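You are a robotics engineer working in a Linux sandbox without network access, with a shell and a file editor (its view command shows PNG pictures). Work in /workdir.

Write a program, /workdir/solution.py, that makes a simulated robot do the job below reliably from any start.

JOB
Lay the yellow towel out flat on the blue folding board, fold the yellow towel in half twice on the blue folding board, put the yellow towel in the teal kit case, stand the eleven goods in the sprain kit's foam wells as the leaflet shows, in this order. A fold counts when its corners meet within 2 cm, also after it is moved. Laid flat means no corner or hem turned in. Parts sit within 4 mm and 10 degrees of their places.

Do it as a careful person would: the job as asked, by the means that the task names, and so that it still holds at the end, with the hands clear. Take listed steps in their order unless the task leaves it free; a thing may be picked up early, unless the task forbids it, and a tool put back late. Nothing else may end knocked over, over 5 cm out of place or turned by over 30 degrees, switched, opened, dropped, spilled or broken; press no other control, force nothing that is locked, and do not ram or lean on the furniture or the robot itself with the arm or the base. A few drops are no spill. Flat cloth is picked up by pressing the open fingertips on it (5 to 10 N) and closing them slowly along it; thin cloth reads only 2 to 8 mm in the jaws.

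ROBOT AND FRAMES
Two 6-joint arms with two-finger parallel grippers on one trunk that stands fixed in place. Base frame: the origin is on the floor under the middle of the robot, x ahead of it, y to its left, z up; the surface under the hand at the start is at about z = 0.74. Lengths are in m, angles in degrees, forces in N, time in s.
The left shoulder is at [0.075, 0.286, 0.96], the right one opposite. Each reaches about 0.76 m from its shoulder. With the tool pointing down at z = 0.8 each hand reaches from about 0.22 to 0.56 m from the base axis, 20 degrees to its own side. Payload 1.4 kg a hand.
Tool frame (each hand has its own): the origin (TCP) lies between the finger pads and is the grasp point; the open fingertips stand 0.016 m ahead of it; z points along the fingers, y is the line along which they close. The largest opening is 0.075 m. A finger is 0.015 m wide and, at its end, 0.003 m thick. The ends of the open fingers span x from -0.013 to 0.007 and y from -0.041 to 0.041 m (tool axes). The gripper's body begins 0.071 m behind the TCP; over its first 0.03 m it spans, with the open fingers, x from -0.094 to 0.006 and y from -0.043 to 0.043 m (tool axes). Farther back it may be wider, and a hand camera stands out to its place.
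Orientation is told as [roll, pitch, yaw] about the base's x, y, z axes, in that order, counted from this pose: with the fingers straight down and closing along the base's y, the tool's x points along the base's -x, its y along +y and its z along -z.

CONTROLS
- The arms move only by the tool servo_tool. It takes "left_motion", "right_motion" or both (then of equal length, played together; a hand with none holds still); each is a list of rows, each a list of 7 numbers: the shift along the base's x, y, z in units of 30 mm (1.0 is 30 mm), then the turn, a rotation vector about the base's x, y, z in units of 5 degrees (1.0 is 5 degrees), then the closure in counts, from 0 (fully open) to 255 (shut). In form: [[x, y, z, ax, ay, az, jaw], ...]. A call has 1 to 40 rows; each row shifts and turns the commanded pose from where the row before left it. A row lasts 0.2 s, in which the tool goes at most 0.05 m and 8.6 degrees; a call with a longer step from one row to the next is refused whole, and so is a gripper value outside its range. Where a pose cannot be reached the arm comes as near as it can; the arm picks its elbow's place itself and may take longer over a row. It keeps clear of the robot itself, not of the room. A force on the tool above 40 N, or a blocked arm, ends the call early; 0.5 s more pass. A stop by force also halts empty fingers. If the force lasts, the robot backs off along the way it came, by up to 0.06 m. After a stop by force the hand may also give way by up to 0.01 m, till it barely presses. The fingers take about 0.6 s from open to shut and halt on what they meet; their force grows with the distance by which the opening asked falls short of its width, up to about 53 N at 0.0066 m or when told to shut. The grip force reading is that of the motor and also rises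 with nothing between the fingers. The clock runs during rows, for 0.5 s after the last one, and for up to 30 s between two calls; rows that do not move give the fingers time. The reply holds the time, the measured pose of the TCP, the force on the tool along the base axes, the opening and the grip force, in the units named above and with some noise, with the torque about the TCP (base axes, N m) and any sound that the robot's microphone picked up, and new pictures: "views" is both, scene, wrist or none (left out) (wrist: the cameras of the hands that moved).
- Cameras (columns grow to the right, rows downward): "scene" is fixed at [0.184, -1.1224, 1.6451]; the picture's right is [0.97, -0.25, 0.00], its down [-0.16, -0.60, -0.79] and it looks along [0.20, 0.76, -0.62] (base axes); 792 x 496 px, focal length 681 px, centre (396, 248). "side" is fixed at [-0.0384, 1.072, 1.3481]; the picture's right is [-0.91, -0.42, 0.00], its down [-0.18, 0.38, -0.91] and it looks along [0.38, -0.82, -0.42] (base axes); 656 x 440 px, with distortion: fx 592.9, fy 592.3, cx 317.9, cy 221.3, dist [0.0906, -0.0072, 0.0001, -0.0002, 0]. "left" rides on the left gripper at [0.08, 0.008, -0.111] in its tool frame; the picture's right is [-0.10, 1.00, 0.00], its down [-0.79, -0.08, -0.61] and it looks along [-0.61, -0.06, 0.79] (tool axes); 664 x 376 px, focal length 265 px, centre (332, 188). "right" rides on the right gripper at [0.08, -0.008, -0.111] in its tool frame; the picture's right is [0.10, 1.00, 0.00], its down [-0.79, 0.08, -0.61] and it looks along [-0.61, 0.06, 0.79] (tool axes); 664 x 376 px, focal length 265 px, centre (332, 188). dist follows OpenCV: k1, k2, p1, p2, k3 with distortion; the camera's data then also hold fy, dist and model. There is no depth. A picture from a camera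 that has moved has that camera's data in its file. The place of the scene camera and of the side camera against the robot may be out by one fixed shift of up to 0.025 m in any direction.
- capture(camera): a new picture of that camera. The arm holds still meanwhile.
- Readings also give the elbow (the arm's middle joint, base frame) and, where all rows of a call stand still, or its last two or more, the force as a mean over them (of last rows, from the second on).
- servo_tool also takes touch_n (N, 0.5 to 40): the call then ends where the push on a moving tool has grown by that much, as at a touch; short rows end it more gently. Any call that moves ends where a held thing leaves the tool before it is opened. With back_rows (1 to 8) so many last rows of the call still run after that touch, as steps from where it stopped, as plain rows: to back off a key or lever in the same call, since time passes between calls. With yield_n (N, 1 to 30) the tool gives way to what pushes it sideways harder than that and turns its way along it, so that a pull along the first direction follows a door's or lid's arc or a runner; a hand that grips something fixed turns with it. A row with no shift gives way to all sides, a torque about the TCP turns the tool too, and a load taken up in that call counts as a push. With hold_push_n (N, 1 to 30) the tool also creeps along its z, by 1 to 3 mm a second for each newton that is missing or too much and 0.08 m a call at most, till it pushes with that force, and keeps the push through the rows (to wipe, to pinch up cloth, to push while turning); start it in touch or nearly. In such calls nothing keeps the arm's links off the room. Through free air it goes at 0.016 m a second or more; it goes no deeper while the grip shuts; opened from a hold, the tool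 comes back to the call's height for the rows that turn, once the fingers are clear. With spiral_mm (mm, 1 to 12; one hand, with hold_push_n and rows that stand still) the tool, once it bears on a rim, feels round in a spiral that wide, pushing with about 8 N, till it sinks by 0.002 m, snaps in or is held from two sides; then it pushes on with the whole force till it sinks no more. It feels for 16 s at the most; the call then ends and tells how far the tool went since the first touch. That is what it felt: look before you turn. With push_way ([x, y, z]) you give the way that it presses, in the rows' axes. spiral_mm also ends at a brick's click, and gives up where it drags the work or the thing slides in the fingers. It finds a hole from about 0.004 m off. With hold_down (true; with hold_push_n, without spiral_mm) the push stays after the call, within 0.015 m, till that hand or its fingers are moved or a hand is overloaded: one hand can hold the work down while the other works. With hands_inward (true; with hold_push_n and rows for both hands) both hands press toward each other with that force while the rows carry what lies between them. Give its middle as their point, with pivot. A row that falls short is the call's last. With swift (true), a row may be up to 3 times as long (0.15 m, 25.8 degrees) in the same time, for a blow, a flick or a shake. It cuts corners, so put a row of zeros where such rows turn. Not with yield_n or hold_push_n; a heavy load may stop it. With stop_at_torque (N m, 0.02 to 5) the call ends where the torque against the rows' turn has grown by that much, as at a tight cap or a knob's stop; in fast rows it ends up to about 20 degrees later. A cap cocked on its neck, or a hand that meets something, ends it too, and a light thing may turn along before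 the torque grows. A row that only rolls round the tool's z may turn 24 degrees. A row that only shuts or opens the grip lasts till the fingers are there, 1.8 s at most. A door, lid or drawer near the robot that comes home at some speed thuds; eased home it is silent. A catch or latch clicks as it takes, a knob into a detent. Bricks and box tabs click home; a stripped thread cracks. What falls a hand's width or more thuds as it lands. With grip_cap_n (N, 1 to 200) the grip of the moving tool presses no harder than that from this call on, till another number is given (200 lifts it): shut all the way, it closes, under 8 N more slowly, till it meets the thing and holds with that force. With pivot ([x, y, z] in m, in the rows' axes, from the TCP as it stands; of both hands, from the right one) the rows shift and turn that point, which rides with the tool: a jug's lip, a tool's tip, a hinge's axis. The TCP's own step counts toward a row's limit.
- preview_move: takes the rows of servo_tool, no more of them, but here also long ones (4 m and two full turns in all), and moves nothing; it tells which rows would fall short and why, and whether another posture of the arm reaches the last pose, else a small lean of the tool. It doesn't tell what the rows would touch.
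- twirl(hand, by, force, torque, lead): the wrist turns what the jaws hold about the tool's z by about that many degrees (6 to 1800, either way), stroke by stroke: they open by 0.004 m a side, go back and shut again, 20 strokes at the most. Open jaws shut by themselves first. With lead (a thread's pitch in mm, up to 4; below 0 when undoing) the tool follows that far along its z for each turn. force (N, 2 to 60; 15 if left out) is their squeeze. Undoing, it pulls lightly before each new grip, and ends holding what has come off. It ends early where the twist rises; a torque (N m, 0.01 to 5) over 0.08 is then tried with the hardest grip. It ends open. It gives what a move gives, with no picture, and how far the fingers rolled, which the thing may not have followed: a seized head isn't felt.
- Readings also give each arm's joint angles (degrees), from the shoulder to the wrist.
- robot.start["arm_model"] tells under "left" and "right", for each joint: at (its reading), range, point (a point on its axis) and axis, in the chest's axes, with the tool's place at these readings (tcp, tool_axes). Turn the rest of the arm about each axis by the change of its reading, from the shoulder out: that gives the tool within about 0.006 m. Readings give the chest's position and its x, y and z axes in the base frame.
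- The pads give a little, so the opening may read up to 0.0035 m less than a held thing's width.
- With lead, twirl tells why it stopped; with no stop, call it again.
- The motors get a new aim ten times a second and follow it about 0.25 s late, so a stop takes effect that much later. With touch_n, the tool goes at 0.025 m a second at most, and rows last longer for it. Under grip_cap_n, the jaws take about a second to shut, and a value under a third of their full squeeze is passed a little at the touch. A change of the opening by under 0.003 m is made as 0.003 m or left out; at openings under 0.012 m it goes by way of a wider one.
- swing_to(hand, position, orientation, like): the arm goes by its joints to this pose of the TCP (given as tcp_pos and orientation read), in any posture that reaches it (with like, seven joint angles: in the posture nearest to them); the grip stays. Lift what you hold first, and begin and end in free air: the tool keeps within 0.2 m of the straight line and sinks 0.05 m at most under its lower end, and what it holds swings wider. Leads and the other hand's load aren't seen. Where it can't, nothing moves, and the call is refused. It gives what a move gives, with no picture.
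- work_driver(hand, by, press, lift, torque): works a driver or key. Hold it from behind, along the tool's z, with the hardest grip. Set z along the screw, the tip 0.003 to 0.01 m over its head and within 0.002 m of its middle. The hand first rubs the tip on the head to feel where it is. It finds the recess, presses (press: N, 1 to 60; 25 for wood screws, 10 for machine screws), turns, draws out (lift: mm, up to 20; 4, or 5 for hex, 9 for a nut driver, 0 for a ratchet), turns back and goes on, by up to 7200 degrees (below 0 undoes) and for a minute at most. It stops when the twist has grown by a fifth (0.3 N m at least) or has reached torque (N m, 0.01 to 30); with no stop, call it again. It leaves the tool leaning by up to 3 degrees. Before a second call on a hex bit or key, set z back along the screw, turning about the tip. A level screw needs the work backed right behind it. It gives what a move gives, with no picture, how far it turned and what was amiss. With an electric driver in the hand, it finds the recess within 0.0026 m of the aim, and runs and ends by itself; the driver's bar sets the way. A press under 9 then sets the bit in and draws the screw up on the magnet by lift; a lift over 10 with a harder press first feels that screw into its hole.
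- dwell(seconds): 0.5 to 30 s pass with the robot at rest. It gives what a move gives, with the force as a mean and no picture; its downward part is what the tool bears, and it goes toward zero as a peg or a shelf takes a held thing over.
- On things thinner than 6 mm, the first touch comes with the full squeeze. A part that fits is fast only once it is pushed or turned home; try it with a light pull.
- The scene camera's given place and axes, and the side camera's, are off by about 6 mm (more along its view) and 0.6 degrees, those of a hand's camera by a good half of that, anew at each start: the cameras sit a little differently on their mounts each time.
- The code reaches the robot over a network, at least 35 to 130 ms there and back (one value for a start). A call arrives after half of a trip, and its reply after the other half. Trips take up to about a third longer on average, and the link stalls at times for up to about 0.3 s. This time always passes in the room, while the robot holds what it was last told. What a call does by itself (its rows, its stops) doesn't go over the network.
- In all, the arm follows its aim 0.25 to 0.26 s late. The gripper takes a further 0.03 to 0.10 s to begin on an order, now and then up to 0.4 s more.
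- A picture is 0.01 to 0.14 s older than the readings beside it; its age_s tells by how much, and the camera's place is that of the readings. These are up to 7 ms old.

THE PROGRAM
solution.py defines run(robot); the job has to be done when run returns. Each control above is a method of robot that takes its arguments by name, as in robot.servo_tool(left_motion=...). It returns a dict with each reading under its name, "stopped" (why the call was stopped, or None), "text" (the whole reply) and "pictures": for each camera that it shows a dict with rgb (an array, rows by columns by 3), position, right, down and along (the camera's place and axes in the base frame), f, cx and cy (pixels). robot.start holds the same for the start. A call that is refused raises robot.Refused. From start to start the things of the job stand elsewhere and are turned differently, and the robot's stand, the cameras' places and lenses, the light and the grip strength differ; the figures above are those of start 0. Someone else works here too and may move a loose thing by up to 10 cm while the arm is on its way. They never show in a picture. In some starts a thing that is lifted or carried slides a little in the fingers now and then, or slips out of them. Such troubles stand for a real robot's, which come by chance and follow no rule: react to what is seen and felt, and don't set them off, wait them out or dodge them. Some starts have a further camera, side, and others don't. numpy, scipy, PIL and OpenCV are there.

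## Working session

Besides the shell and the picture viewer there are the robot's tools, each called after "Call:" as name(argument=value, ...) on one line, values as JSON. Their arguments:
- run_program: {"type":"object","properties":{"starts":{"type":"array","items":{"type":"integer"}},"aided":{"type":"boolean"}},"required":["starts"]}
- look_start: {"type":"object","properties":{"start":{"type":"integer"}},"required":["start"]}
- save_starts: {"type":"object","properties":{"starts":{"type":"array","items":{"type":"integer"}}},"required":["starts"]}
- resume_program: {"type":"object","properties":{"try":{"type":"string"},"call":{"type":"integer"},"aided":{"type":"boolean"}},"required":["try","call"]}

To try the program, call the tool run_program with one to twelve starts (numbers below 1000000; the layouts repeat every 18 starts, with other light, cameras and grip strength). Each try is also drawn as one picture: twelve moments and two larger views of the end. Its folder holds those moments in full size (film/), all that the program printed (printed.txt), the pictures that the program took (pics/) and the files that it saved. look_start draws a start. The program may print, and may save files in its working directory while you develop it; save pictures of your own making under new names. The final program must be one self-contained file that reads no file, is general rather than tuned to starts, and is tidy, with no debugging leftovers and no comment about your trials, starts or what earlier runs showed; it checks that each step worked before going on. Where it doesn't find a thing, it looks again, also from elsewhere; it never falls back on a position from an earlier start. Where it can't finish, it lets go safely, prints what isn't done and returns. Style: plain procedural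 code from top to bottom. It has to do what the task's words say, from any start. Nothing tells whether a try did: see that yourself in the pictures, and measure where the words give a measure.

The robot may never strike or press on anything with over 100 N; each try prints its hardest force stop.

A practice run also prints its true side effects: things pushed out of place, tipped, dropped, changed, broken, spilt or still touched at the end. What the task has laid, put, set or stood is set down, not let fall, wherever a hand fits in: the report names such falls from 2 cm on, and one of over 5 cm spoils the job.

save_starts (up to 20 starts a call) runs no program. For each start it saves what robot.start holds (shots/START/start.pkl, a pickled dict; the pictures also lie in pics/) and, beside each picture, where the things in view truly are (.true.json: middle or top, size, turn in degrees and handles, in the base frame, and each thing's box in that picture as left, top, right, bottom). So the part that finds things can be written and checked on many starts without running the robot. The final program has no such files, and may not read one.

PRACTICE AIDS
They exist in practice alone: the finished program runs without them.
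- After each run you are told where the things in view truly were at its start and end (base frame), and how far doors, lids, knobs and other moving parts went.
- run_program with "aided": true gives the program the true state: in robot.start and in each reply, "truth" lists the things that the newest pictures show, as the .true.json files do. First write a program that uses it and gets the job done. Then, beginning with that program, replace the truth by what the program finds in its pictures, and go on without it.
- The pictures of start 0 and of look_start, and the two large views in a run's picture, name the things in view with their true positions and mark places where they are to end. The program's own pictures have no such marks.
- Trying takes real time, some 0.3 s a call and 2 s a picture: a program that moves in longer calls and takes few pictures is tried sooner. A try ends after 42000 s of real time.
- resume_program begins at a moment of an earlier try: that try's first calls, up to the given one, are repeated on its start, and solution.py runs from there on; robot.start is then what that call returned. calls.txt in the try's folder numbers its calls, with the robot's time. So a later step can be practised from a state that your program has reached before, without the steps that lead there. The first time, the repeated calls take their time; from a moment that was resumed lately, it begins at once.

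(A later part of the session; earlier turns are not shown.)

```bash
cd /workdir && cat src/d_cloth_sight.py src/e_towel.py
```

```text
# -------------------------------------------------------------------------------------- seeing the towel

TOWEL_SIDES, MAP_STEP = np.array([0.27, 0.30]), 0.0015


def towel_shape(views, layers=1):
    """The towel's outline as points 2 mm apart, anticlockwise, and which of them were clearly seen."""
    grid = level_grid(S.x[BOARD] - [0, 0.1, 0], BOARD_HALF + [0.1, 0.2], MAP_STEP)
    towel, ground, sure = np.zeros((3,) + grid.shape[:2], bool)
    for view in views:
        free = np.zeros(grid.shape[:2], bool)
        for z in (BOARD_Z, BOARD_Z + min(0.007 * layers - 0.0035, 0.02)):
            uv = project(view, at_height(grid, z))
            seen, yellow = in_sight(view, uv), sample(view.yellow, uv) > 0.45
            towel |= seen & yellow
            free |= seen & ~yellow & (sample(grow(view.blue | view.teal | view.pale, 2), uv) > 0.5)
        ground |= free
        sure |= free & (sight_error(view.pose[0], at_height(grid, BOARD_Z)) < 0.007)
    patches = ndimage.label(grow(grow(towel & ~ground, -2), 2))[0]
    sizes = np.bincount(patches.ravel(), minlength=2)[1:]
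    if sizes.max() * MAP_STEP ** 2 < 0.02 * TOWEL_SIDES.prod():
        return None
    mask = ndimage.binary_fill_holes(towel & ~ground & grow(patches == sizes.argmax() + 1, 4))
    cells = max(cv2.findContours(mask.astype(np.uint8), cv2.RETR_EXTERNAL, cv2.CHAIN_APPROX_NONE)[0], key=len)[:, 0]
    line = ndimage.gaussian_filter1d(grid[cells[:, 1], cells[:, 0]], 1, axis=0, mode="wrap")
    run = np.r_[0, np.cumsum(norm(np.diff(line, axis=0)))]
    even = np.arange(0, run[-1], 0.002)
    clear = grow(sure, 3)[cells[:, 1], cells[:, 0]]
    return SimpleNamespace(outline=np.c_[np.interp(even, run, line[:, 0]), np.interp(even, run, line[:, 1])],
                           clear=np.interp(even, run, clear) > 0.5,
                           spread=mask.sum() * MAP_STEP ** 2 / TOWEL_SIDES.prod(), views=views)


def cross(a, b):
    return a[..., 0] * b[..., 1] - a[..., 1] * b[..., 0]


def corner_at(shape, index):
    """The outline at an index as a corner: its point, its two hems, and whether it is a clean right angle."""
    tip, middles, hems, waves = shape.outline[index], [], [], []
    for side in (1, -1):
        points = np.take(shape.outline, index + side * np.arange(4, 21), 0, mode="wrap")
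        middles.append(points.mean(0))
        hems.append(unit(points[9:].mean(0) - points[:8].mean(0)))
        waves.append(np.abs(cross(points - middles[-1], hems[-1])).max())
    meeting = middles[0] + hems[0] * cross(middles[1] - middles[0], hems[1]) / max(cross(*hems), 1e-3)
    sharp = norm(meeting - tip) < 0.008 and cross(*hems) > np.cos(20 * DEG)
    clean = sharp and max(waves) < 0.003 and np.take(shape.clear, index + np.arange(-12, 13), mode="wrap").all()
    return SimpleNamespace(point=meeting if sharp else tip, hems=hems, index=index, clean=clean)


def corners_of(shape):
    """Every clearly seen place where the outline bends sharply outward."""
    ahead, behind = (np.roll(shape.outline, count, 0) - shape.outline for count in (-10, 10))
    bend = np.pi - (heading_of(behind) - heading_of(ahead)) % (2 * np.pi)
    peaks = (bend == ndimage.maximum_filter1d(bend, 21, mode="wrap")) & (bend > 35 * DEG) & shape.clear
    return [corner_at(shape, index) for index in np.flatnonzero(peaks)]


def outermost(shape, scores):
    """The corner of the outline that scores highest, clean ones being preferred."""
    best = np.where(shape.clear, scores, scores - 1).argmax()
    rivals = [c for c in corners_of(shape) if scores[c.index] > scores[best] - (0.025 if c.clean else 0.008)]
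    return max(rivals, key=lambda c: scores[c.index] + 0.02 * c.clean, default=corner_at(shape, best))


def bulge(shape, a, b):
    """How far the outline strays from the straight line on its way from one corner to the next."""
    points = np.roll(shape.outline, -a.index, 0)[:(b.index - a.index) % len(shape.outline) + 1]
    return np.abs(cross(points - a.point, unit(b.point - a.point))).max()


def four_corners(shape):
    """The outline's near right, far right, far left and near left corners."""
    yaw = wrap(cv2.minAreaRect(shape.outline.astype(np.float32))[2] * DEG, np.pi / 2)
    return [outermost(shape, shape.outline @ direction(yaw + turn * DEG)) for turn in (-135, -45, 45, 135)]


def sides_of(corners):
    points = np.array([corner.point for corner in corners])
    return norm(np.roll(points, -1, 0) - points)


def lies_flat(shape):
    corners = four_corners(shape)
    missing = min((np.tile(order, 2) - sides_of(corners) for order in (TOWEL_SIDES, TOWEL_SIDES[::-1])), key=norm)
    return (all(corner.clean for corner in corners) and missing.max() < 0.016 and shape.spread > 0.94
            and max(bulge(shape, corners[i - 1], corners[i]) for i in range(4)) < 0.012)


def folded_as(shape, size, slack):
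    """Whether the outline is a full rectangle that is about this deep and this long."""
    corners = four_corners(shape)
    way = heading_of(corners[2].point + corners[3].point - corners[0].point - corners[1].point)
    extent = np.ptp(to_frame(np.array([0, 0, way - np.pi / 2]), shape.outline), axis=0)
    return ((extent - size < slack).all() and (extent - size > -0.02).all()
            and shape.spread * TOWEL_SIDES.prod() > 0.8 * extent.prod())


def survey_towel(hand, points, layers=1, wanted=None):
    """Look at some points, then from elsewhere until the wanted part of the towel's outline is clear."""
    views, tried = [], []
    for _ in range(6):
        views.append(look_at(hand, at_height(points, BOARD_Z), BOARD_Z + 0.13, tried))
        shape = towel_shape(views, layers)
        if shape is None:
            points = patch(S.x[BOARD][:2] + [0, (0, -0.3, 0.15)[len(views) % 3]], 0.18)
            continue
        unclear = ~shape.clear & (wanted(shape.outline) if wanted else True)
        if unclear.sum() < 5:
            break
        points = np.vstack([shape.outline[unclear][::4] + 0.015 * direction(a * np.pi / 2) for a in range(4)])
    if shape is None:
        raise Stuck("the towel is not to be seen")
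    return shape


def look_again(hand, corner, layers=1, within=0.03):
    """A corner as a hand's camera sees it from where it is now, or None where it shows none."""
    shape = towel_shape([look(hand)], layers)
    found = [c for c in corners_of(shape) if norm(c.point - corner.point) < within] if shape else []
    return min(found, key=lambda c: norm(c.point - corner.point), default=None)


# ------------------------------------------------------------------------------------ handling the towel

BESIDE, PINCHED, TOWEL_TIME = 0.017, 0.031, 1800


class Missed(Exception):
    """A grip did not take, or did not hold."""


def cloth_grip(hand, point, inward, width, depth, layers, turns=(-10, 10), heading=None, other=None):
    """How to pinch the cloth at some depth within a point; the outer finger dips beside an edge of so many layers."""
    dip = np.arcsin(0.0022 * (layers + 1) / width) if layers else 0.0
    turns, sides, tilts = combinations(np.linspace(*turns, 9) * DEG, [1, -1], np.arange(-40, 60, 2.5) * DEG)
    headings = inward + turns + sides * np.pi / 2
    axes = rot_z(headings) @ rot_x(-sides * dip) @ attitude(0, tilts)
    middles = at_height(point + depth * direction(inward + turns), BOARD_Z + 0.003 * max(layers, 1))
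    cost = 2 * turns ** 2 + (tilts - 8 * DEG) ** 2 + (0 if heading is None else 0.2 * wrap(headings - heading) ** 2)
    pose, cost = easiest(hand, middles, axes, cost, width, S.q[OTHER[hand]] if other is None else other)
    inner = np.sign(pose[1][:2, 1] @ direction(inward))
    return SimpleNamespace(pose=pose, cost=cost, width=width, pin=FINGERTIPS + [0, inner * width / 2, 0],
                           inward=at_height(inner * pose[1][:2, 1], 0.0))


def corner_grips(choices):
    """How to pinch corners, each chosen with one of its two hems and a heading for the hand."""
    grips = {}
    for hand in sorted(choices, reverse=True):
        corner, hem, heading = choices[hand]
        other = OTHER[hand]
        if other in choices:
            posture = joints_for(other, grips[other].pose if grips else rest_pose(other))
        else:
            posture = S.q[other]
        inward = heading_of(corner.hems[hem]) + (np.pi / 2, -np.pi / 2)[hem]
        grips[hand] = cloth_grip(hand, corner.point + BESIDE * corner.hems[hem], inward, 0.039, 0.0125, 1,
                                 ((-45, 10), (-10, 45))[hem], heading, posture)
        grips[hand].corner = corner.point
    return grips


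def cost_of(grips):
    return sum(grip.cost for grip in grips.values())


def holds_cloth(hand):
    return 0.001 < opening(hand) < 0.04


def hover(grips):
    for hand in sorted(grips):
        if not np.isfinite(cost_of(grips)) or not travel(hand, shifted(grips[hand].pose, 0.075 * UP), grips[hand].width):
            raise Missed("the cloth is out of reach")


def press_and_close(grips):
    """Press the open fingertips on the cloth and close them slowly; notes in each grip where it took hold."""
    glide({hand: [shifted(grip.pose, 0.035 * UP), shifted(grip.pose, 0.001 * UP)] for hand, grip in grips.items()},
          [0.025, 0.015], {hand: grip.width for hand, grip in grips.items()}, free=False)
    if "out of reach" in S.reply["text"]:
        raise Missed("the cloth is out of reach")
    bear_down(grips, 6)
    for hand, grip in grips.items():
        grip.spot = (tool_pose(hand)[0] + tool_pose(hand)[1] @ grip.pin)[:2]
    rows = int(max(grip.width for grip in grips.values()) / 0.0048)
    if not work_jaws({hand: np.linspace(opening(hand), 0, rows) for hand in grips}, hold_push_n=7, push_way=[0, 0, -1]):
        work_jaws({hand: np.zeros(2) for hand in grips}, free=False)
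    for hand, grip in grips.items():
        grip.shut, grip.tip, grip.heading, grip.roll = tool_pose(hand), tip_of(hand), heading_now(hand), roll_now(hand)


def pinch(grips):
    """Take hold of the cloth and lift it a little; a hand that closes on nothing tries again farther in."""
    if not np.isfinite(cost_of(grips)):
        raise Missed("the cloth is out of reach")
    empty = grips
    for _ in range(3):
        press_and_close(empty)
        empty = {hand: grip for hand, grip in empty.items() if not holds_cloth(hand)}
        for grip in empty.values():
            grip.pose = shifted(grip.pose, 0.007 * grip.inward)
        if not empty:
            break
    else:
        raise Missed("the fingers closed on nothing")
    lifts = {}
    for hand, grip in grips.items():
        slack = 0.004 * unit(tip_of(OTHER[hand]) - tip_of(hand)) * (S.jaw[OTHER[hand]] == 0)
        lifts[hand] = [shifted(grip.shut, slack + at_height(0.6 * (grip.spot - grip.tip[:2]), 0.035))]
    carry_cloth(lifts, 0.015)


def carry_cloth(plans, stride):
    """Move the hands through their poses, making sure that they keep hold of the cloth."""
    paths = paths_through(plans, stride)
    for _ in range(4):
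        done = follow(paths)
        if not all(holds_cloth(hand) for hand in plans):
            raise Missed("the towel slipped")
        if done:
            return
        if "left the tool" not in (S.reply["stopped"] or ""):
            break
        reached = sum(norm(np.array(path) - S.q[hand]) for hand, path in paths.items()).argmin()
        paths = {hand: path[reached:] for hand, path in paths.items()}
    raise Missed("the arm was stopped")


def pinch_corners(choices):
    """Pinch corners after a close look at them; gives the grips."""
    hover(corner_grips(choices))
    seen = {hand: look_again(hand, choice[0]) for hand, choice in choices.items()}
    if any(seen[hand] is None and choices[hand][0].clean for hand in choices):
        raise Missed("the corner is not where it was")
    grips = corner_grips({hand: (seen[hand] or corner, *rest) for hand, (corner, *rest) in choices.items()})
    pinch(grips)
    return grips


def lead(ways, stride=0.03):
    """Lead the fingertips of one hand or both, with the cloth, through stops; gives their last poses."""
    plans = {}
    for hand, stops in ways.items():
        plans[hand], costs = zip(*[pose_for_tip(hand, *stop) for stop in stops])
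        if not np.isfinite(costs).all():
            raise Missed("the towel's way is out of reach")
    carry_cloth(plans, stride)
    return {hand: poses[-1] for hand, poses in plans.items()}


def let_go(hands, sweep=(0, 0)):
    """Open the fingers and draw them off the cloth, sweeping its hem outward."""
    away = at_height(sweep, 0.0)
    start = {hand: (tool_pose(hand), min(max(opening(hand), 0.004), 0.03)) for hand in hands}
    steps = np.array([(0, 0, 0.008), (0.05, 0.001, 0.016), (0.12, 0.002, 0.024), (0.2, 0.004, 0.032),
                      (0.3, 0.006, 0.04), (0.5, 0.006, 0.04), (0.75, 0.007, 0.04), (0.95, 0.012, 0.04),
                      (1, 0.028, 0.04), (0.9, 0.05, 0.04), (0.7, 0.075, 0.04), (0.6, 0.09, 0.04)])
    follow({hand: [joints_for(hand, shifted(pose, share * away + z * UP)) for share, z, _ in steps]
            for hand, (pose, _) in start.items()}, {hand: width + steps[:, 2] for hand, (_, width) in start.items()})


def give_up_grips():
    """Set down on the board whatever the hands still hold of the towel."""
    tips = {hand: tip_of(hand) for hand in HANDS if S.jaw[hand] == 0 and holds_cloth(hand)}
    if not tips:
        return
    middle, plans = np.mean(list(tips.values()), 0), {}
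    room = BOARD_HALF - (0.1 if middle[2] > BOARD_Z + 0.06 else 0.02)
    shift = np.clip(middle[:2], S.x[BOARD][:2] - room, S.x[BOARD][:2] + room) - middle[:2]
    for hand, tip in tips.items():
        stops = [pose_for_tip(hand, at_height(tip[:2] + shift, z), heading_now(hand)) for z in (tip[2], BOARD_Z + 0.025)]
        plans[hand] = [pose if np.isfinite(cost) else tool_pose(hand) for pose, cost in stops]
    glide(plans, 0.025)
    let_go(tips)


def lay_out(ends, headings, way, length, drag, low=0.014, tilt=10 * DEG):
    """Let the cloth hang from the hands, then draw it along `way` over the board till they are at their ends."""
    ways = {}
    for hand, end in ends.items():
        stops = [(length + drag - 0.04, length + 0.03), (length + drag, length + 0.03),
                 (length + drag - 0.025, length), (0.045, low + 0.03), (0, low)]
        ways[hand] = [(at_height(end - back * direction(way), BOARD_Z + z), headings[hand], 0,
                       tilt if hand == "right" else 10 * DEG) for back, z in stops]
        first = 0.75 * tip_of(hand) + 0.25 * ways[hand][0][0]
        ways[hand].insert(0, (at_height(first, BOARD_Z + 0.55 * length), heading_now(hand)))
    return lead(ways, [0.03, 0.035, 0.015, 0.015, 0.025, 0.02])


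# --------------------------------------------------------------------------------- laying the towel flat

def on_board(points, margin):
    return outside_box(to_frame(S.x[BOARD], points), BOARD_HALF).max() < margin


def near_right(depth):
    """Where the near right corner of a towel of this depth lies best for both arms."""
    near, right = S.x[BOARD][:2] - BOARD_HALF
    return np.array([np.clip(0.266, near + 0.018, near + 2 * BOARD_HALF[0] - depth - 0.006), right + 0.02])


def lay_sheet(span, hem, headings):
    """Lay the towel, held beside the ends of a hem this long, from the near side of the board to the far side."""
    depth = TOWEL_SIDES[int(hem < TOWEL_SIDES.mean() - 0.004)]
    end = near_right(depth) + [depth - PINCHED, (TOWEL_SIDES.sum() - depth - span) / 2 + 0.003]
    settle(lay_out({"right": end, "left": end + [0, span - 0.006]}, headings, 0, depth - PINCHED, 0.04), 0.004)
    let_go(HANDS, (0.03, 0))


def pick_up(shape):
    """Pinch the towel with the left hand near its outline: if a corner shows, a little way along a hem from that."""
    middle, S.picks = shape.outline.mean(0), S.picks + 1
    scores = norm(shape.outline - middle) + 0.02 * unit(shape.outline - middle) @ direction(2.4 * S.picks)
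    start = outermost(shape, scores)
    spots = [start.point + 0.07 * start.hems[i] + 0.024 * start.hems[1 - i] for i in (S.picks % 2, 1 - S.picks % 2)]
    spots = spots * int(start.clean) + [point + 0.028 * unit(middle - point)
                                        for point in [start.point, *shape.outline[np.argsort(-scores)[::10]]]]
    for spot in spots + [middle]:
        local = to_frame(S.x[CASE], spot)
        if outside_box(local, CASE_HALF) > 0.035 or outside_box(local - BAY_MIDDLE, BAY_HALF) < -0.035:
            grips = {"left": cloth_grip("left", spot, heading_of(middle - spot), 0.036, 0, 0, (-80, 80), 0)}
            if np.isfinite(cost_of(grips)):
                hover(grips)
                seen = towel_shape(shape.views + [look("left")])
                if seen is None or seen.spread < 0.75 * shape.spread:
                    raise Missed("the towel has been moved")
                return pinch(grips)
    raise Missed("the towel is out of reach")


def draw_tail():
    """Draw the towel out over the board with the left hand, so that a corner trails; gives that corner."""
    line = near_right(0.2) + [0.085, 0.035]
    lay_out({"left": line + [0, 0.36]}, {"left": 0}, np.pi / 2, 0.385, 0.08, 0.02)
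    held = tip_of("left")[:2]
    shape = survey_towel("right", patch(line + [0, 0.05], 0.1), wanted=lambda points: points[:, 1] < line[1] + 0.17)
    tail = outermost(shape, norm(shape.outline - held))
    if norm(tail.point - held) < 0.25:
        raise Missed("the towel hangs too short")
    return tail


def unfurl(shape):
    """Get from a heap to two neighbouring corners: the one that trails, and the one that hangs lowest beside it."""
    pick_up(shape)
    tail = draw_tail()
    choice = min(({"right": (tail, hem, None)} for hem in (0, 1)), key=lambda choice: cost_of(corner_grips(choice)))
    span = norm(pinch_corners(choice)["right"].spot - tip_of("left")[:2])
    end = near_right(0.2) + [0.02, 0.025]
    lay_out({"right": end, "left": end + [0, span - 0.004]}, {"right": 30 * DEG, "left": 0}, np.pi, 0.22, 0.05,
            tilt=35 * DEG)
    let_go(["left"])
    shape = survey_towel("left", patch(end + [0.17, span / 2], 0.12), wanted=lambda points: points[:, 0] > end[0] + 0.1)
    apex = outermost(shape, shape.outline[:, 0])
    grip = pinch_corners({"left": (apex, 1, heading_of(apex.hems[1]) + np.pi)})["left"]
    span = np.clip(norm(grip.spot - tip_of("right")[:2]), *TOWEL_SIDES - 0.05)
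    lay_sheet(span, span + 0.035, {"right": 10 * DEG, "left": 90 * DEG})


def best_hem(shape):
    """The whole straight hem with two clean corners that the hands can best take, as a choice for each hand."""
    corners, best, choice = [corner for corner in corners_of(shape) if corner.clean], np.inf, None
    for left, right in zip(corners, corners[1:] + corners[:1]):
        length = norm(left.point - right.point)
        if TOWEL_SIDES[0] - 0.035 < length < TOWEL_SIDES[1] + 0.012 and bulge(shape, left, right) < 0.025:
            for pair in ({"left": (left, 0), "right": (right, 1)}, {"left": (right, 1), "right": (left, 0)}):
                way = heading_of(pair["left"][0].point - pair["right"][0].point)
                pair = {hand: (*pair[hand], way) for hand in HANDS}
                cost = cost_of(corner_grips(pair)) + wrap(way - np.pi / 2) ** 2
                if cost < best and abs(wrap(way - np.pi / 2)) < 105 * DEG:
                    best, choice = cost, pair
    return choice


def spread_out(shape):
    """Bring the towel nearer to lying flat: lay it anew by one of its hems if one shows, else unfurl it."""
    choice = best_hem(shape) if shape.spread > 0.6 and S.relaid < 3 else None
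    S.relaid = S.relaid + 1 if choice else 0
    if choice:
        left, right = map(pinch_corners(choice).get, HANDS)
        lay_sheet(norm(left.spot - right.spot), norm(left.corner - right.corner), dict.fromkeys(HANDS, np.pi / 2))
    else:
        unfurl(shape)
    return patch(near_right(0.285) + 0.14, 0.15)


def near_corners(corners):
    way = heading_of(corners[3].point - corners[0].point)
    return {"right": (corners[0], 1, way), "left": (corners[3], 0, way)}


def ready_to_fold(shape):
    """Whether the towel lies flat, on the board, and where the hands can fold it."""
    corners = four_corners(shape)
    points = np.array([corner.point for corner in corners])
    far_end = at_height(points[1] + [-PINCHED, BESIDE], BOARD_Z + 0.014)
    return (lies_flat(shape) and on_board(points, 0.005) and abs(heading_of(points[1] - points[0])) < 20 * DEG
            and cost_of(corner_grips(near_corners(corners))) < 3 and pose_for_tip("right", far_end, np.pi / 2)[1] < 2)


# ------------------------------------------------------------------------------------- folding the towel

def flip(grips, goals, layers, stagger):
    """Carry the pinched corners over in a bow and lay them on their goals, `stagger` to the left of them."""
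    way = heading_of(sum(goals[hand].point - grip.corner for hand, grip in grips.items()))
    low = 0.004 + 0.009 * layers
    for shares, heights in (((0.15, 0.32, 0.52), (0.7, 0.93, 1)), ((0.7, 0.87, 0.97), (0.88, 0.58, 0.3))):
        starts = {hand: grip.spot for hand, grip in grips.items()}
        ends = {hand: from_frame(np.r_[goals[hand].point, way],
                                 to_frame(np.r_[grip.corner, way], grip.spot) * [-1, 1] + [0, stagger])
                for hand, grip in grips.items()}
        if len(grips) == 2:
            excess = max(norm(ends["left"] - ends["right"]) - norm(starts["left"] - starts["right"]), -0.003) + 0.003
            for hand in HANDS:
                starts[hand] = starts[hand] - SIDE[hand] * 0.004 * direction(way + np.pi / 2)
                ends[hand] = ends[hand] - SIDE[hand] * excess / 2 * direction(way + np.pi / 2)
        high = np.mean([norm(ends[hand] - starts[hand]) for hand in grips]) / 2 + 0.007 * layers - 0.009
        turns = {hand: 2 * wrap(way - np.pi / 2 - grip.heading, np.pi) for hand, grip in grips.items()}
        poses = lead({hand: [(at_height(starts[hand] + share * (ends[hand] - starts[hand]), BOARD_Z + height * high),
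                              grip.heading + share * np.clip(turns[hand], -0.4, 0.4))
                             for share, height in zip(shares, heights)] for hand, grip in grips.items()}, 0.02)
        if shares[-1] < 0.9:
            for hand in grips:
                seen = look_again(hand, goals[hand], layers, 0.045) or goals[hand]
                if norm(seen.point - goals[hand].point) < 0.007:
                    seen.point = (seen.point + goals[hand].point) / 2
                goals[hand] = seen
    poses = {hand: (at_height(ends[hand], BOARD_Z + low) - axes @ FINGERTIPS, axes) for hand, (_, axes) in poses.items()}
    carry_cloth({hand: [pose] for hand, pose in poses.items()}, 0.01)
    settle(poses, 0.0025)
    let_go(grips, (0.035 * layers - 0.005) * direction(way))


def first_fold(shape):
    """Fold the near hem onto the far one, with a hand beside each corner."""
    corners = four_corners(shape)
    sides = sides_of(corners)
    S.size = TOWEL_SIDES if sides[0] + sides[2] < sides[1] + sides[3] else TOWEL_SIDES[::-1]
    flip(pinch_corners(near_corners(corners)), {"right": corners[1], "left": corners[2]}, 1, 0.005)
    return patch(shape.outline.mean(0) + [0.07, 0], (0.08, 0.16))


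def pinch_side(shape, side, beside, layers, width):
    """Pinch all layers on the left or the right side, some way from the far corner; gives the corners and the grip."""
    for close_look in (True, False):
        corners = four_corners(shape)
        far, near = (corners[i].point for i in ((2, 3) if side > 0 else (1, 0)))
        grip = cloth_grip("left", far + beside * unit(near - far), heading_of(near - far) + side * np.pi / 2,
                          width, width / 2 - 0.003, layers)
        if close_look:
            hover({"left": grip})
            before, shape = shape, towel_shape(shape.views + [look("left")], layers)
            if shape is None or shape.spread < 0.8 * before.spread:
                raise Missed("the towel has been moved")
    grip.corner = far
    pinch({"left": grip})
    if opening("left") < 0.0029 * layers:
        carry_cloth({"left": [shifted(grip.shut, at_height(grip.spot - grip.tip[:2], 0.008))]}, 0.015)
        let_go(["left"], -0.06 * grip.inward)
        raise Missed("the fingers did not take all layers")
    return corners, grip


def second_fold(shape):
    """Fold the strip's right end onto its left end."""
    corners, grip = pinch_side(shape, -1, 0.055, 2, 0.055)
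    flip({"left": grip}, {"left": corners[2]}, 2, 0)
    return patch(shape.outline.mean(0) + [0, 0.07], 0.085)


def put_in_case(shape):
    """Carry the folded towel by its hems, near its four corners, and lay it in the case's bay."""
    find_case("right")
    park("right")
    corners, grip = pinch_side(shape, 1, 0.035, 4, 0.058)
    depth, length = sides_of(corners).reshape(2, 2).mean(0)
    hang = length - 0.02
    first = np.r_[corners[2].point, heading_of(corners[2].point - corners[3].point)]

    def lead_in(frame, stops, stride):
        lead({"left": [(at_height(from_frame(frame, to_frame(first, grip.tip) - [0, right]), BOARD_Z + z),
                        grip.heading + frame[2] - first[2], share * grip.roll) for right, z, share in stops]}, stride)

    def bay():
        return np.r_[from_frame(S.x[CASE], BAY_MIDDLE + [depth / 2, length / 2 + 0.005]), S.x[CASE][2]]

    lead_in(first, [(0.3 * hang, 0.7 * hang, 0.5), (0.7 * hang, hang + 0.01, 0), (0.8 * hang, hang + 0.05, 0)], 0.02)
    lead_in(bay(), [(hang + 0.015, hang + 0.05, 0)], 0.025)
    look("scene")
    lead_in(bay(), [(hang + 0.015, hang + 0.015, 0), (hang - 0.025, hang - 0.02, 0), (0.3 * hang, 0.5 * hang, 0.5),
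                    (0.01, 0.04, 1), (0, 0.016, 1)], 0.015)
    let_go(["left"], 0.025 * direction(S.x[CASE][2] + np.pi / 2))
    return patch(from_frame(S.x[CASE], BAY_MIDDLE), 0.1)


def has_reached(stage, shape):
    """Whether the towel lies flat (0), folded once (1), folded twice (2), or so folded in the case (3)."""
    if stage < 1:
        return stage < 0 or ready_to_fold(shape)
    if stage < 3:
        return folded_as(shape, S.size / [2, stage], 0.022) and on_board(shape.outline, 0.015)
    in_bay = outside_box(to_frame(S.x[CASE], shape.outline) - BAY_MIDDLE, BAY_HALF).max() < 0.003
    return folded_as(shape, S.size / 2, 0.022) and in_bay


def pack_towel():
    """Look at the towel and take the next step with it, starting over where a step has gone wrong."""
    S.picks = S.relaid = 0
    stages, layers, points, begun = [-1], 1, patch(near_right(0.285) + 0.14, 0.15), S.reply["clock"]
    while S.reply["clock"] - begun < TOWEL_TIME:
        park("right")
        shape = survey_towel("left", points, layers)
        hoped = [stages[-1] + 1] + [stages[-1]] * (len(set(stages[-3:])) > 1) + [-1]
        stage = next(each for each in hoped if has_reached(each, shape))
        if stage == 3:
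            return
        stages.append(stage)
        try:
            points = (spread_out, first_fold, second_fold, put_in_case)[stage + 1](shape)
            layers = (1, 2, 4, 4)[stage + 1]
        except Missed:
            give_up_grips()
            points, layers = patch(shape.outline.mean(0), 0.14), (1, 1, 2, 4)[stage + 1]
    raise Stuck("the towel does not come to lie neatly")
```

```bash
cd /workdir && cat harness.py devlib.py towdev.py lib.py offline.py gl.py dev.py
```

```text
import pickle,time,json
class Rec:
    """dev only: logs calls"""
    def __init__(s,robot):
        s.r=robot;s.start=robot.start;s.Refused=robot.Refused;s.n=0;s.f=open('log.pkl','wb');pickle.dump(('start',{},robot.start),s.f);s.t0=time.time();s.truth=robot.start.get('truth')
    def __getattr__(s,name):
        def call(**kw):
            r=getattr(s.r,name)(**kw);s.n+=1
            q=dict(r);q['real']=time.time()-s.t0
            if r.get('truth'): s.truth=r['truth']
            pickle.dump((name,kw,q),s.f);s.f.flush()
            if r.get('stopped'): print('   call',s.n,'stopped:',r['stopped'])
            return r
        return call
def readlog(path):
    out=[]
    with open(path,'rb') as f:
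        while True:
            try: out.append(pickle.load(f))
            except EOFError: return out
import sys,os,pickle,traceback
from harness import *
np.set_printoptions(precision=3,suppress=True,linewidth=220)
F=open('dev.txt','w') if '/runs/' in os.getcwd() else sys.stdout
def P(*a): print(*a,file=F,flush=True)
def start_no(): return int(os.getcwd().split('start')[-1].split('_')[0])
def true_towel():
    T=[t for t in (S.robot.truth or []) if 'towel' in t['name']]
    return T[0] if T else None
def map_image(shape,marks=(),T=None,title=''):
    g=level_grid(from_frame(S.x[CASE],BAY_MIDDLE) if 'bay' in title else S.x[BOARD],.23,.0015)[::-1,::-1];im=np.zeros(g.shape[:2]+(3,),np.float32)
    for v in shape.views[::-1]:
        uv=project(v,at_height(g,BOARD_Z+.002));m=in_sight(v,uv);im[m]=sample(v.rgb,uv)[m]
    im=np.ascontiguousarray(im.astype(np.uint8));px=lambda p:tuple(np.round((g[0,0]-np.asarray(p)[:2])[::-1]/.0015).astype(int).tolist())
    for p,c in zip(shape.outline[::2],shape.clear[::2]): cv2.circle(im,px(p),0,(0,255,0) if c else (255,0,255))
    for p in marks: cv2.drawMarker(im,px(p),(255,255,255),0,9)
    if T:
        for k,p in enumerate(T['own_corners']): cv2.circle(im,px(p),4,(255,0,0));cv2.putText(im,'%d:%d'%(k,p[2]*1000-746),tuple(np.array(px(p))+5),0,.35,(255,255,255))
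    cv2.putText(im,title,(3,12),0,.42,(255,80,80));return im
NOTE=[0]
def note(tag,shape=None,marks=()):
    T=true_towel();NOTE[0]+=1
    P(tag,'call',S.robot.n,'t',S.reply['clock'],'real %d'%(time.time()-S.robot.t0),'open',[opening(h) for h in HANDS],'spread %.2f views %s clear %.2f'%(shape.spread,[int(v.located) for v in shape.views],shape.clear.mean()) if shape else '',T and (T['lies_open'],T['own_corners']))
    if shape is not None: cv2.imwrite('m%02d.png'%NOTE[0],map_image(shape,marks,T,'%d %s %s'%(start_no(),tag,T and T['lies_open']))[...,::-1])
def snapshot(path=None):
    d={k:v for k,v in S.__dict__.items() if k!='robot'};d['_truth']=S.robot.truth;d['_n']=S.robot.n
    d['reply']={k:v for k,v in d['reply'].items() if k not in('pictures','arm_model')}
    pickle.dump(d,open(path or 'snap%03d.pkl'%S.robot.n,'wb'));P('snapshot',S.robot.n)
def restore(robot,path):
    S.__dict__.clear();d=pickle.load(open('/workdir/runs/'+path,'rb'));S.robot=robot;robot.truth=d.pop('_truth');robot.n=d.pop('_n');S.__dict__.update(d)
def run_no(): return int(os.path.basename(os.getcwd()).split('_')[0])
def shot(cam,tag):
    p=S.robot.capture(camera=cam)['pictures'][cam];NOTE[0]+=1;im=np.ascontiguousarray(p['rgb'][...,::-1])
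    if cam in HANDS: im=im[68:,178:486]
    cv2.putText(im,'%d %s %s'%(run_no(),cam,tag),(3,12),0,.42,(80,80,255));cv2.imwrite('m%02d.png'%NOTE[0],im)
def corners_true(): return np.array(true_towel()['own_corners'])
def report(tag,hands):
    S.robot.capture(camera='scene')
    P('  ',tag,[(h,np.sort((norm(corners_true()-tip_of(h))*1000).round())[:2],opening(h)) for h in hands])
def gaps(tag,shape):
    C=corners_true();D=norm(C[:,None]-C)*1000
    r=cv2.minAreaRect(shape.outline.astype(np.float32))
    P('GAPS',tag,np.sort(D[np.triu_indices(4,1)]).round(),'xy',np.sort(norm((C[:,None]-C)[...,:2])[np.triu_indices(4,1)]*1000).round()[[1,5]],((C-[0,0,.746])*1000).round().astype(int).tolist(),'rect',np.round(r[1],4),'sides',sides_of(four_corners(shape)))
def resume(robot,snap,n=None):
    restore(robot,snap);take_readings(robot.start)
    if n: robot.n=n
    for h in HANDS:
        S.aim[h]=forward(h,S.q[h]);S.doubt[h][:,0,0]+=(2*DEG)**2;S.jaw[h]=OPEN if opening(h)>.07 else opening(h) if opening(h)>.012 else 0
def wide(cam,tag):
    p=S.robot.capture(camera=cam)['pictures'][cam];NOTE[0]+=1;im=np.ascontiguousarray(p['rgb'][...,::-1])
    im=im[100:300,232:432] if cam in HANDS else im
    im=cv2.resize(im,(308,308),interpolation=cv2.INTER_CUBIC)
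    cv2.putText(im,'%d %s %s'%(run_no(),cam,tag),(3,12),0,.42,(80,80,255));cv2.imwrite('m%02d.png'%NOTE[0],im)
def watch(cam,point,half,tag):
    v=make_view(cam,S.robot.capture(camera=cam)['pictures'][cam]);NOTE[0]+=1
    uv=project(v,np.asarray(point,float));r=max(half*v.f/norm(point-v.pose[0]),12)
    im=cv2.resize(cv2.getRectSubPix(v.rgb,(int(2*r),int(2*r)),tuple(uv.tolist())),(308,308),interpolation=cv2.INTER_CUBIC).clip(0,255).astype(np.uint8)[...,::-1].copy()
    cv2.putText(im,'%d %s %s'%(run_no(),cam,tag),(3,12),0,.42,(80,80,255));cv2.imwrite('m%02d.png'%NOTE[0],im)
def full(cam,tag):
    p=S.robot.capture(camera=cam)['pictures'][cam];NOTE[0]+=1;im=cv2.resize(np.ascontiguousarray(p['rgb'][:300,150:514,::-1]),(308,308),interpolation=cv2.INTER_AREA)
    cv2.putText(im,'%d %s %s'%(run_no(),cam,tag),(3,12),0,.42,(80,80,255));cv2.imwrite('m%02d.png'%NOTE[0],im)
# dev wrappers for the towel: log every survey / pinch / miss with the truth
LIMIT=[70*60]
def slim(v): return dict(camera=v.camera,rgb=v.rgb.astype(np.uint8),pose=v.pose,f=v.f,centre=v.centre,hidden=v.hidden>0,located=v.located,gain=(cv2.GaussianBlur(v.rgb,(0,0),.7)[100,300]+2)/v.shade[100,300])
def xygap():
    C=corners_true();D=norm((C[:,None]-C)[...,:2])*1000;return np.sort(D[np.triu_indices(4,1)]).round().astype(int)
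def CT(): return ((corners_true()-[0,0,.746])*1000).round().astype(int).tolist()
def wrapper(name):
    def deco(f):
        old=globals()[name];globals()[name]=lambda *a,**k:f(old,*a,**k)
    return deco
DEV=SimpleNamespace(stage=-1,n=0)
@wrapper('survey_towel')
def _(old,hand,points,layers=1,wanted=None):
    if wanted is None and time.time()-S.robot.t0>LIMIT[0]: raise Stuck('dev time')
    shape=old(hand,points,layers,wanted);T=true_towel();NOTE[0]+=1;tag=('tail' if hand=='right' else 'apex') if wanted else 'bay' if layers==4 and shape.outline[:,1].mean()<S.x[BOARD][1]-.2 else 'L%d'%layers
    r=cv2.minAreaRect(shape.outline.astype(np.float32))
    P('\n[%s m%d c%d t%d r%d sp%.2f/%s v%s]'%(tag,NOTE[0],S.robot.n,S.reply['clock'],(time.time()-S.robot.t0)/60,shape.spread,T['lies_open'],''.join(str(int(v.located)) for v in shape.views)),*((xygap()[[1,5]],CT(),np.round(r[1],3)) if layers>1 else ()))
    cv2.imwrite('m%02d.png'%NOTE[0],map_image(shape,[c.point for c in corners_of(shape) if c.clean],T,'%d.%d %s %s'%(start_no(),NOTE[0],tag,T['lies_open']))[...,::-1])
    if wanted is None:
        extra=[]
        if layers>1 and shape.spread<.6:
            c=four_corners(shape)[2].point
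            try: extra=[slim(look_at('left',at_height(patch(c-.025,.045),BOARD_Z+.015),BOARD_Z+.075,[]))]
            except Stuck: pass
        pickle.dump(dict(views=[slim(v) for v in shape.views],extra=extra,T=T,x=S.x,layers=layers,size=getattr(S,'size',None)),open('s%02d.pkl'%NOTE[0],'wb'));snapshot('snap%03d.pkl'%S.robot.n) if layers>1 or shape.spread>.94 else 0
    return shape
@wrapper('press_and_close')
def _(old,grips):
    old(grips);P('close',*['%s %.1f t%d'%(h[0],opening(h)*1000,np.arccos(-g.pose[1][2,2])/DEG) for h,g in grips.items()])
@wrapper('pinch')
def _(old,grips):
    old(grips);S.robot.capture(camera='scene');P('held',*['%s %.1f d%s'%(h[0],opening(h)*1000,np.sort((norm(corners_true()-tip_of(h))*1000).round().astype(int))[:2]) for h in grips])
@wrapper('give_up_grips')
def _(old):
    P('MISSED',sys.exc_info()[1],(S.reply['stopped'] or '')[:70],re.findall(r'out of reach[^\n]*',S.reply['text'])[:1],[opening(h) for h in HANDS]);old()
@wrapper('flip')
def _(old,grips,goals,layers,stagger):
    P('flip',layers,[(h[0],(g.corner*1000).round(),((g.spot-g.corner)*1000).round(),(goals[h].point*1000).round()) for h,g in grips.items()]);DEV.flip=goals;old(grips,goals,layers,stagger)
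@wrapper('let_go')
def _(old,hands,sweep=(0,0)):
    if DEV.__dict__.get('flip'):
        S.robot.capture(camera='scene');P('end',[(h[0],(tip_of(h)*1000).round(),(DEV.flip[h].point*1000).round()) for h in hands if h in DEV.flip],CT());DEV.flip=None
    old(hands,sweep)
import re
import glob
SRC=''.join(open(f).read() for f in sorted(glob.glob('/workdir/src/[a-y]_*.py')))
open('/workdir/tmp/all.py','w').write(SRC)
exec(compile(SRC,'/workdir/tmp/all.py','exec'))
import os,sys
if '/runs/' not in os.getcwd() and os.path.exists('/workdir/tmp/a.png'): os.remove('/workdir/tmp/a.png')
import sys;sys.path.insert(0,'/workdir')
exec(open('/workdir/lib.py').read())
from harness import *
import fake,glob
np.set_printoptions(precision=3,suppress=True,linewidth=220)
def first(run,s):
    with open(f'/workdir/runs/{run}_start{s}/log.pkl','rb') as f: return pickle.load(f)[2]
def boot(run,s):
    rb=SimpleNamespace(start=first(run,s));set_up(rb);begin_calibration(rb.start['pictures'])
def revive(d):
    v=SimpleNamespace(**d);v.rgb=v.rgb.astype(np.float32);v.hidden=v.hidden.astype(np.float32);v.shade=(cv2.GaussianBlur(v.rgb,(0,0),.7)+2)/v.gain.astype(np.float32);paint(v);return v
def load(run,s,m):
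    d=pickle.load(open(f'/workdir/runs/{run}_start{s}/s%02d.pkl'%m,'rb'));S.x=d['x'];S.size=d['size']
    for h in HANDS: S.q[h]=joints_for(h,rest_pose(h))
    d['views']=[revive(v) for v in d['views']];d['extra']=[revive(v) for v in d['extra']];d['shape']=towel_shape(d['views'],d['layers']);return SimpleNamespace(**d)
# offline access to the goods pictures of a run
exec(open('/workdir/offline.py').read())
def recs(run,s,tag=None):
    for f in sorted(glob.glob(f'/workdir/runs/{run}_start{s}/g*.pkl')):
        d=SimpleNamespace(**pickle.load(open(f,'rb')));d.n=int(f[-7:-4])
        if tag is None or d.tag in tag.split(): yield d
def crop(d,point,half,size=200,img=None):
    v=SimpleNamespace(**d.view) if isinstance(d.view,dict) else d.view;uv=project(v,point);r=max(half*v.f/norm(point-v.pose[0]),12)
    return cv2.resize(cv2.getRectSubPix((v.rgb if img is None else img).astype(np.float32),(int(2*r),int(2*r)),tuple((uv-.5).tolist())),(size,size),interpolation=cv2.INTER_CUBIC).clip(0,255).astype(np.uint8)
def sheet(ims,cols):
    ims=ims+[ims[0]*0]*(-len(ims)%cols);cv2.imwrite('/workdir/tmp/a.png',np.vstack([np.hstack(ims[i:i+cols]) for i in range(0,len(ims),cols)])[...,::-1])
STARTS22=[0,1,2,3,4,6,7,9,10,14,16,17]
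def truths(d,case=[None]):
    """true goods of a record in my frame"""
    c=[t for t in d.T if t['name']=='teal kit case' and 'centre' in t]
    if c: case[0]=np.array(c[0]['centre'][:2])
    out=[]
    for t in d.T:
        k=t['name'].split()[-1]
        if k in GOODS and case[0] is not None:
            p=at_height(from_frame(np.r_[d.x[CASE][:2],d.x[BOARD][2]],np.array(t['centre'][:2])-case[0]),t['centre'][2])
            out.append(SimpleNamespace(kind=k,foot=p-GOODS[k][1]/2*UP,axes=rot_z((t['yaw']+90)*DEG+d.x[BOARD][2]),tilt=t['tilt'],centre=p,t=t))
    return out
import pickle,json,glob,numpy as np,cv2
from PIL import Image
from tile import tile
np.set_printoptions(precision=4,suppress=True,linewidth=170)
def start(s): return pickle.load(open(f'/workdir/shots/{s}/start.pkl','rb'))
def truth(s):
    T={}
    for f in glob.glob(f'/workdir/shots/{s}/pics/*.true.json'):
        for t in json.load(open(f))['things']:
            T[(t['name'],tuple(t.get('centre',t.get('top'))))]=t
    return list(T.values())
def show(a,out='/workdir/tmp/a.png'): Image.fromarray(np.clip(a,0,255).astype(np.uint8)).save(out)
COL=[(220,0,0),(0,150,0),(0,0,230),(200,130,0),(160,0,160),(0,160,160),(0,0,0),(120,120,120)]*3
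def plot(series,w=380,h=260,title='',line=False,equal=False):
    P=np.vstack([np.c_[x,y] for x,y in series]);lo,hi=P.min(0),P.max(0);m=(hi-lo)*.06+1e-9;lo=lo-m;hi=hi+m
    if equal:
        sc=max((hi-lo)/[w,h]);c=(hi+lo)/2;lo=c-sc*np.array([w,h])/2;hi=c+sc*np.array([w,h])/2
    im=np.full((h,w,3),255,np.uint8);f=lambda x,y:(int((x-lo[0])/(hi[0]-lo[0])*w),int(h-(y-lo[1])/(hi[1]-lo[1])*h))
    for a in(0,1):
        st=10**np.floor(np.log10((hi[a]-lo[a])/2.5));st*=1 if (hi[a]-lo[a])/st<7 else 2 if (hi[a]-lo[a])/st<14 else 5
        for t in np.arange(np.ceil(lo[a]/st)*st,hi[a],st):
            p,q=(f(t,lo[1]),f(t,hi[1])) if a==0 else (f(lo[0],t),f(hi[0],t))
            cv2.line(im,p,q,(225,225,225) if abs(t)>1e-9 else (170,170,170),1);cv2.putText(im,'%.4g'%round(t,8),(p[0]+1,p[1]-2),0,.33,(0,0,0))
    for k,(x,y) in enumerate(series):
        pts=[f(a,b) for a,b in zip(x,y)]
        for p in pts: cv2.circle(im,p,2,COL[k],-1)
        if line: cv2.polylines(im,[np.array(pts)],False,COL[k])
    cv2.putText(im,title,(40,12),0,.45,(0,0,0));cv2.rectangle(im,(0,0),(w-1,h-1),(0,0,0));return im
```

```bash
cd /workdir && cat fake.py tmp/dryg.py tmp/h1.py tmp/h4.py tmp/ov.py; cat tmp/feas.py
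```

```text
"""dev: kinematic stand-in for the robot to catch code errors; pictures are the start's"""
import sys;sys.path.insert(0,'/workdir')
import pickle,numpy as np
from scipy.spatial.transform import Rotation as Ro
THICK=[.003]
class Fake:
    Refused=RuntimeError
    def __init__(s,n): s.start=pickle.load(open(f'/workdir/shots/{n}/start.pkl','rb'));s.r=dict(s.start);s.r['stopped']=None
    def servo_tool(s,**kw):
        r=dict(s.r);r['pictures']={};r['text']=''
        for h in('left','right'):
            for row in kw.get(h+'_motion',[]):
                r[h+'_tcp_pos']=list(np.array(r[h+'_tcp_pos'])+np.array(row[:3])*.03)
                r[h+'_orientation']=list((Ro.from_rotvec(np.array(row[3:6])*5,degrees=True)*Ro.from_euler('xyz',r[h+'_orientation'],degrees=True)).as_euler('xyz',degrees=True))
                r[h+'_gripper_width']=max(THICK[0],.075*(1-row[6]/255))
        for h in('left','right'):
            if h+'_motion' in kw and 'hold_push_n' in kw: r[h+'_tcp_pos'][2]+=.02
        r['clock']+=.5+.2*len(kw.get('left_motion') or kw['right_motion']);s.r=r;return r
    def capture(s,camera): return {'pictures':{camera:s.start['pictures'][camera]},'stopped':None}
import sys,os,numpy as np,cv2,time;sys.path.insert(0,'/workdir')
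import fake,dev
for s in map(int,sys.argv[1:]):
    os.makedirs(f'/workdir/tmp/runs/000_start{s}',exist_ok=True);os.chdir(f'/workdir/tmp/runs/000_start{s}')
    M={'__name__':'m'};exec(compile(open('/workdir/solution.py').read(),'solution.py','exec'),M);S=M['S']
    M['locate']=lambda v:setattr(v,'located',1) or setattr(v,'case_seen',1);fake.THICK[0]=.02
    f=fake.Fake(s);f.start['truth']=dev.truth(s);f.preview_move=lambda **k:{'text':''}
    M['true_of']=lambda g:dict(tilt=0,centre=M['at_height'](M['to_frame'](np.r_[S.x[3:5],S.x[2]],g.foot)+M['DEVG'].case,g.foot[2]+M['GOODS'][g.kind][1]/2))
    t0=time.time();M['run'](f);print(open('dev.txt').read(),time.time()-t0)
exec(open('/workdir/gl.py').read())
import copy,time
def draw(v,g,col=(255,255,0),im=None):
    im=v.rgb.astype(np.uint8).copy() if im is None else im
    cv2.drawContours(im,cv2.findContours(silhouette(v,g).astype(np.uint8),cv2.RETR_EXTERNAL,cv2.CHAIN_APPROX_NONE)[0],-1,col);return im
if __name__=='__main__':
  out=[];t0=time.time()
  for s in STARTS22:
    for d in recs('022',s,'well'):
        S.x=d.x;S.goods=d.goods;g=d.target;T=[t for t in truths(d) if t.kind==g.kind and norm(t.centre-middle_of(g))<.02]
        if not T or not d.case_seen: continue
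        t=min(T,key=lambda t:norm(t.centre-middle_of(g)));v=revive(d.view);a=d.tool[1];c0=middle_of(g);fw=unit(np.cross(a[:,1],UP));z=np.zeros(3)
        F=[np.r_[.005*UP,z],np.r_[.004*fw,z],np.r_[.002*a[:,1],z],np.r_[z,.05*a[:,1]]]
        vars(g).update(vars(fit_good(g,[v],[f[:3] for f in F[:3]],[F[3][3:]],d.tool[0]+a@PAD)))
        B=np.array([fw,a[:,1],UP]);ray=unit(t.centre-v.pose[0]);C=np.array([ray,a[:,1],np.cross(ray,a[:,1])])
        out.append((g.kind,s,d.n,B@(c0-t.centre)*1e3,B@(middle_of(g)-t.centre)*1e3,C@(middle_of(g)-t.centre)*1e3,np.arcsin(g.axes[:,2]@fw)/DEG,t.tilt,g.match,g.shown))
  print((time.time()-t0)/len(out))
  for k in GOODS:
    o=[x for x in out if x[0]==k];f=lambda i:np.array([x[i] for x in o]);mad=lambda a:(1.48*np.median(abs(a-np.median(a,0)),0)).round(1)
    print(k,len(o),'kin',np.median(f(3),0).round(1),mad(f(3)),'fit',np.median(f(4),0).round(1),mad(f(4)),'ray',np.median(f(5),0).round(1),mad(f(5)),'tilt',np.median(f(6)).round(1),mad(f(6)),'match',np.percentile(f(8),[0,50]).round(2),f(9).min().round(2))
  for x in out:
    if norm(x[4])>4 or abs(abs(x[6])-x[7])>5: print(*x[:3],*[np.round(a,1) for a in x[3:8]],round(x[8],2))
exec(open('/workdir/tmp/ov.py').read())
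import sys
good=[];ims=[]
for s in STARTS22:
    for d in recs('022',s,'after final'):
      S.x=d.x;S.goods=d.goods;v=revive(d.view);TT=truths(d)
      for g in S.goods:
        if getattr(g,'well',None) in d.filled: wp=well_place(g.well);g.foot,g.axes=wp.foot,wp.axes
      for g in ([d.target] if d.tag=='after' else [g for g in S.goods if getattr(g,'well',None) in d.filled]):
        T=[t for t in TT if t.kind==g.kind and norm(t.centre-middle_of(g))<.028];t=min(T,key=lambda t:norm(t.centre-middle_of(g))) if T else None
        f=fit_good(g,[v],np.diag([.002,.002,.002]),[[.1,0,0],[0,.1,0]],g.foot+.01*UP);H=GOODS[g.kind][1]
        top=(f.foot+f.axes[:,2]*H-g.foot-H*UP);ray=unit(g.foot+H*UP-v.pose[0]);cr=norm(top-ray*(top@ray))
        c=fit_good(g,[v],np.diag([.0007,.0007,.0005]))
        ok=t is not None and t.tilt<5 and norm(t.centre-middle_of(g))<.004
        r=(s,d.n,d.tag,g.kind,int(d.case_seen),t and (t.tilt,((t.centre-middle_of(g))*1e3).round().tolist()),'tilt',round(np.arccos(f.axes[2,2])/DEG),'top',round(cr*1e3,1),'z',round((f.foot-g.foot)[2]*1e3,1),'match',round(f.match,2),round(c.match,2),'shown',round(f.shown,2))
        if ok: good.append(r)
        if not ok or r[7]>8 or cr>.004 or f.match<.35:
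            print('  ok' if ok else 'BAD ',*r)
            if ok: im=overlay(v,f,2,55);cv2.putText(im,'%d %d'%(s,d.n),(3,12),0,.42,(255,80,80));ims.append(im)
for k in GOODS: print(k,*[np.percentile([r[i] for r in good if r[3]==k],[0,50,90,100]).round(2) for i in (7,9,11,13,14)])
sheet(ims,6)
__name__='x';exec(open('/workdir/tmp/h1.py').read())
def overlay(v,g,Z=4,half=55):
    c=project(v,middle_of(g));o=(c-half).astype(int);M=np.float32([[Z,0,-o[0]*Z+(Z-1)/2],[0,Z,-o[1]*Z+(Z-1)/2]])
    im=cv2.warpAffine((v.shade*260).clip(0,255).astype(np.uint8),M,(2*half*Z,)*2,flags=cv2.INTER_CUBIC)
    for r,z,_ in PROFILES[g.kind]:
        P=g.foot+at_height(r*girth(g.kind,np.arange(48)*np.pi/24),z)@g.axes.T
        for p in (project(v,P)-o)*Z: cv2.circle(im,tuple(p.astype(int).tolist()),1,(255,255,0),-1)
    return im
import sys,time;sys.path.insert(0,'/workdir')
exec(open('/workdir/lib.py').read());exec(open('/workdir/gooddev.py').read())
import dev
for s in map(int,sys.argv[1:]):
    st=dev.start(s);set_up(SimpleNamespace(start=st));begin_calibration(st['pictures']);S.goods=true_goods(dev.truth(s));out=[];t0=time.time()
    for i,(k,_) in enumerate(WELLS):
        P=[]
        for g in S.goods:
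            if g.kind==k and not hasattr(g,'well'):
                S.farthest=max(S.x[BOARD][0]+BOARD_HALF[0]+.02,g.foot[0]+.03);P.append(plan_move(g,[well_place(i)]));P[-1].good=g
        p=min(P,key=lambda p:p.cost);g=p.good
        out.append('%s%d:%.1f'%(k[:2],np.arccos(-p.take[1][2,2])/DEG,p.cost) if p.cost<99 else '[%s %s]'%(k,g.foot));g.well=i;p=well_place(i);g.foot,g.axes=p.foot,p.axes
    print(s,' '.join(out),'%.0fs'%(time.time()-t0))
```

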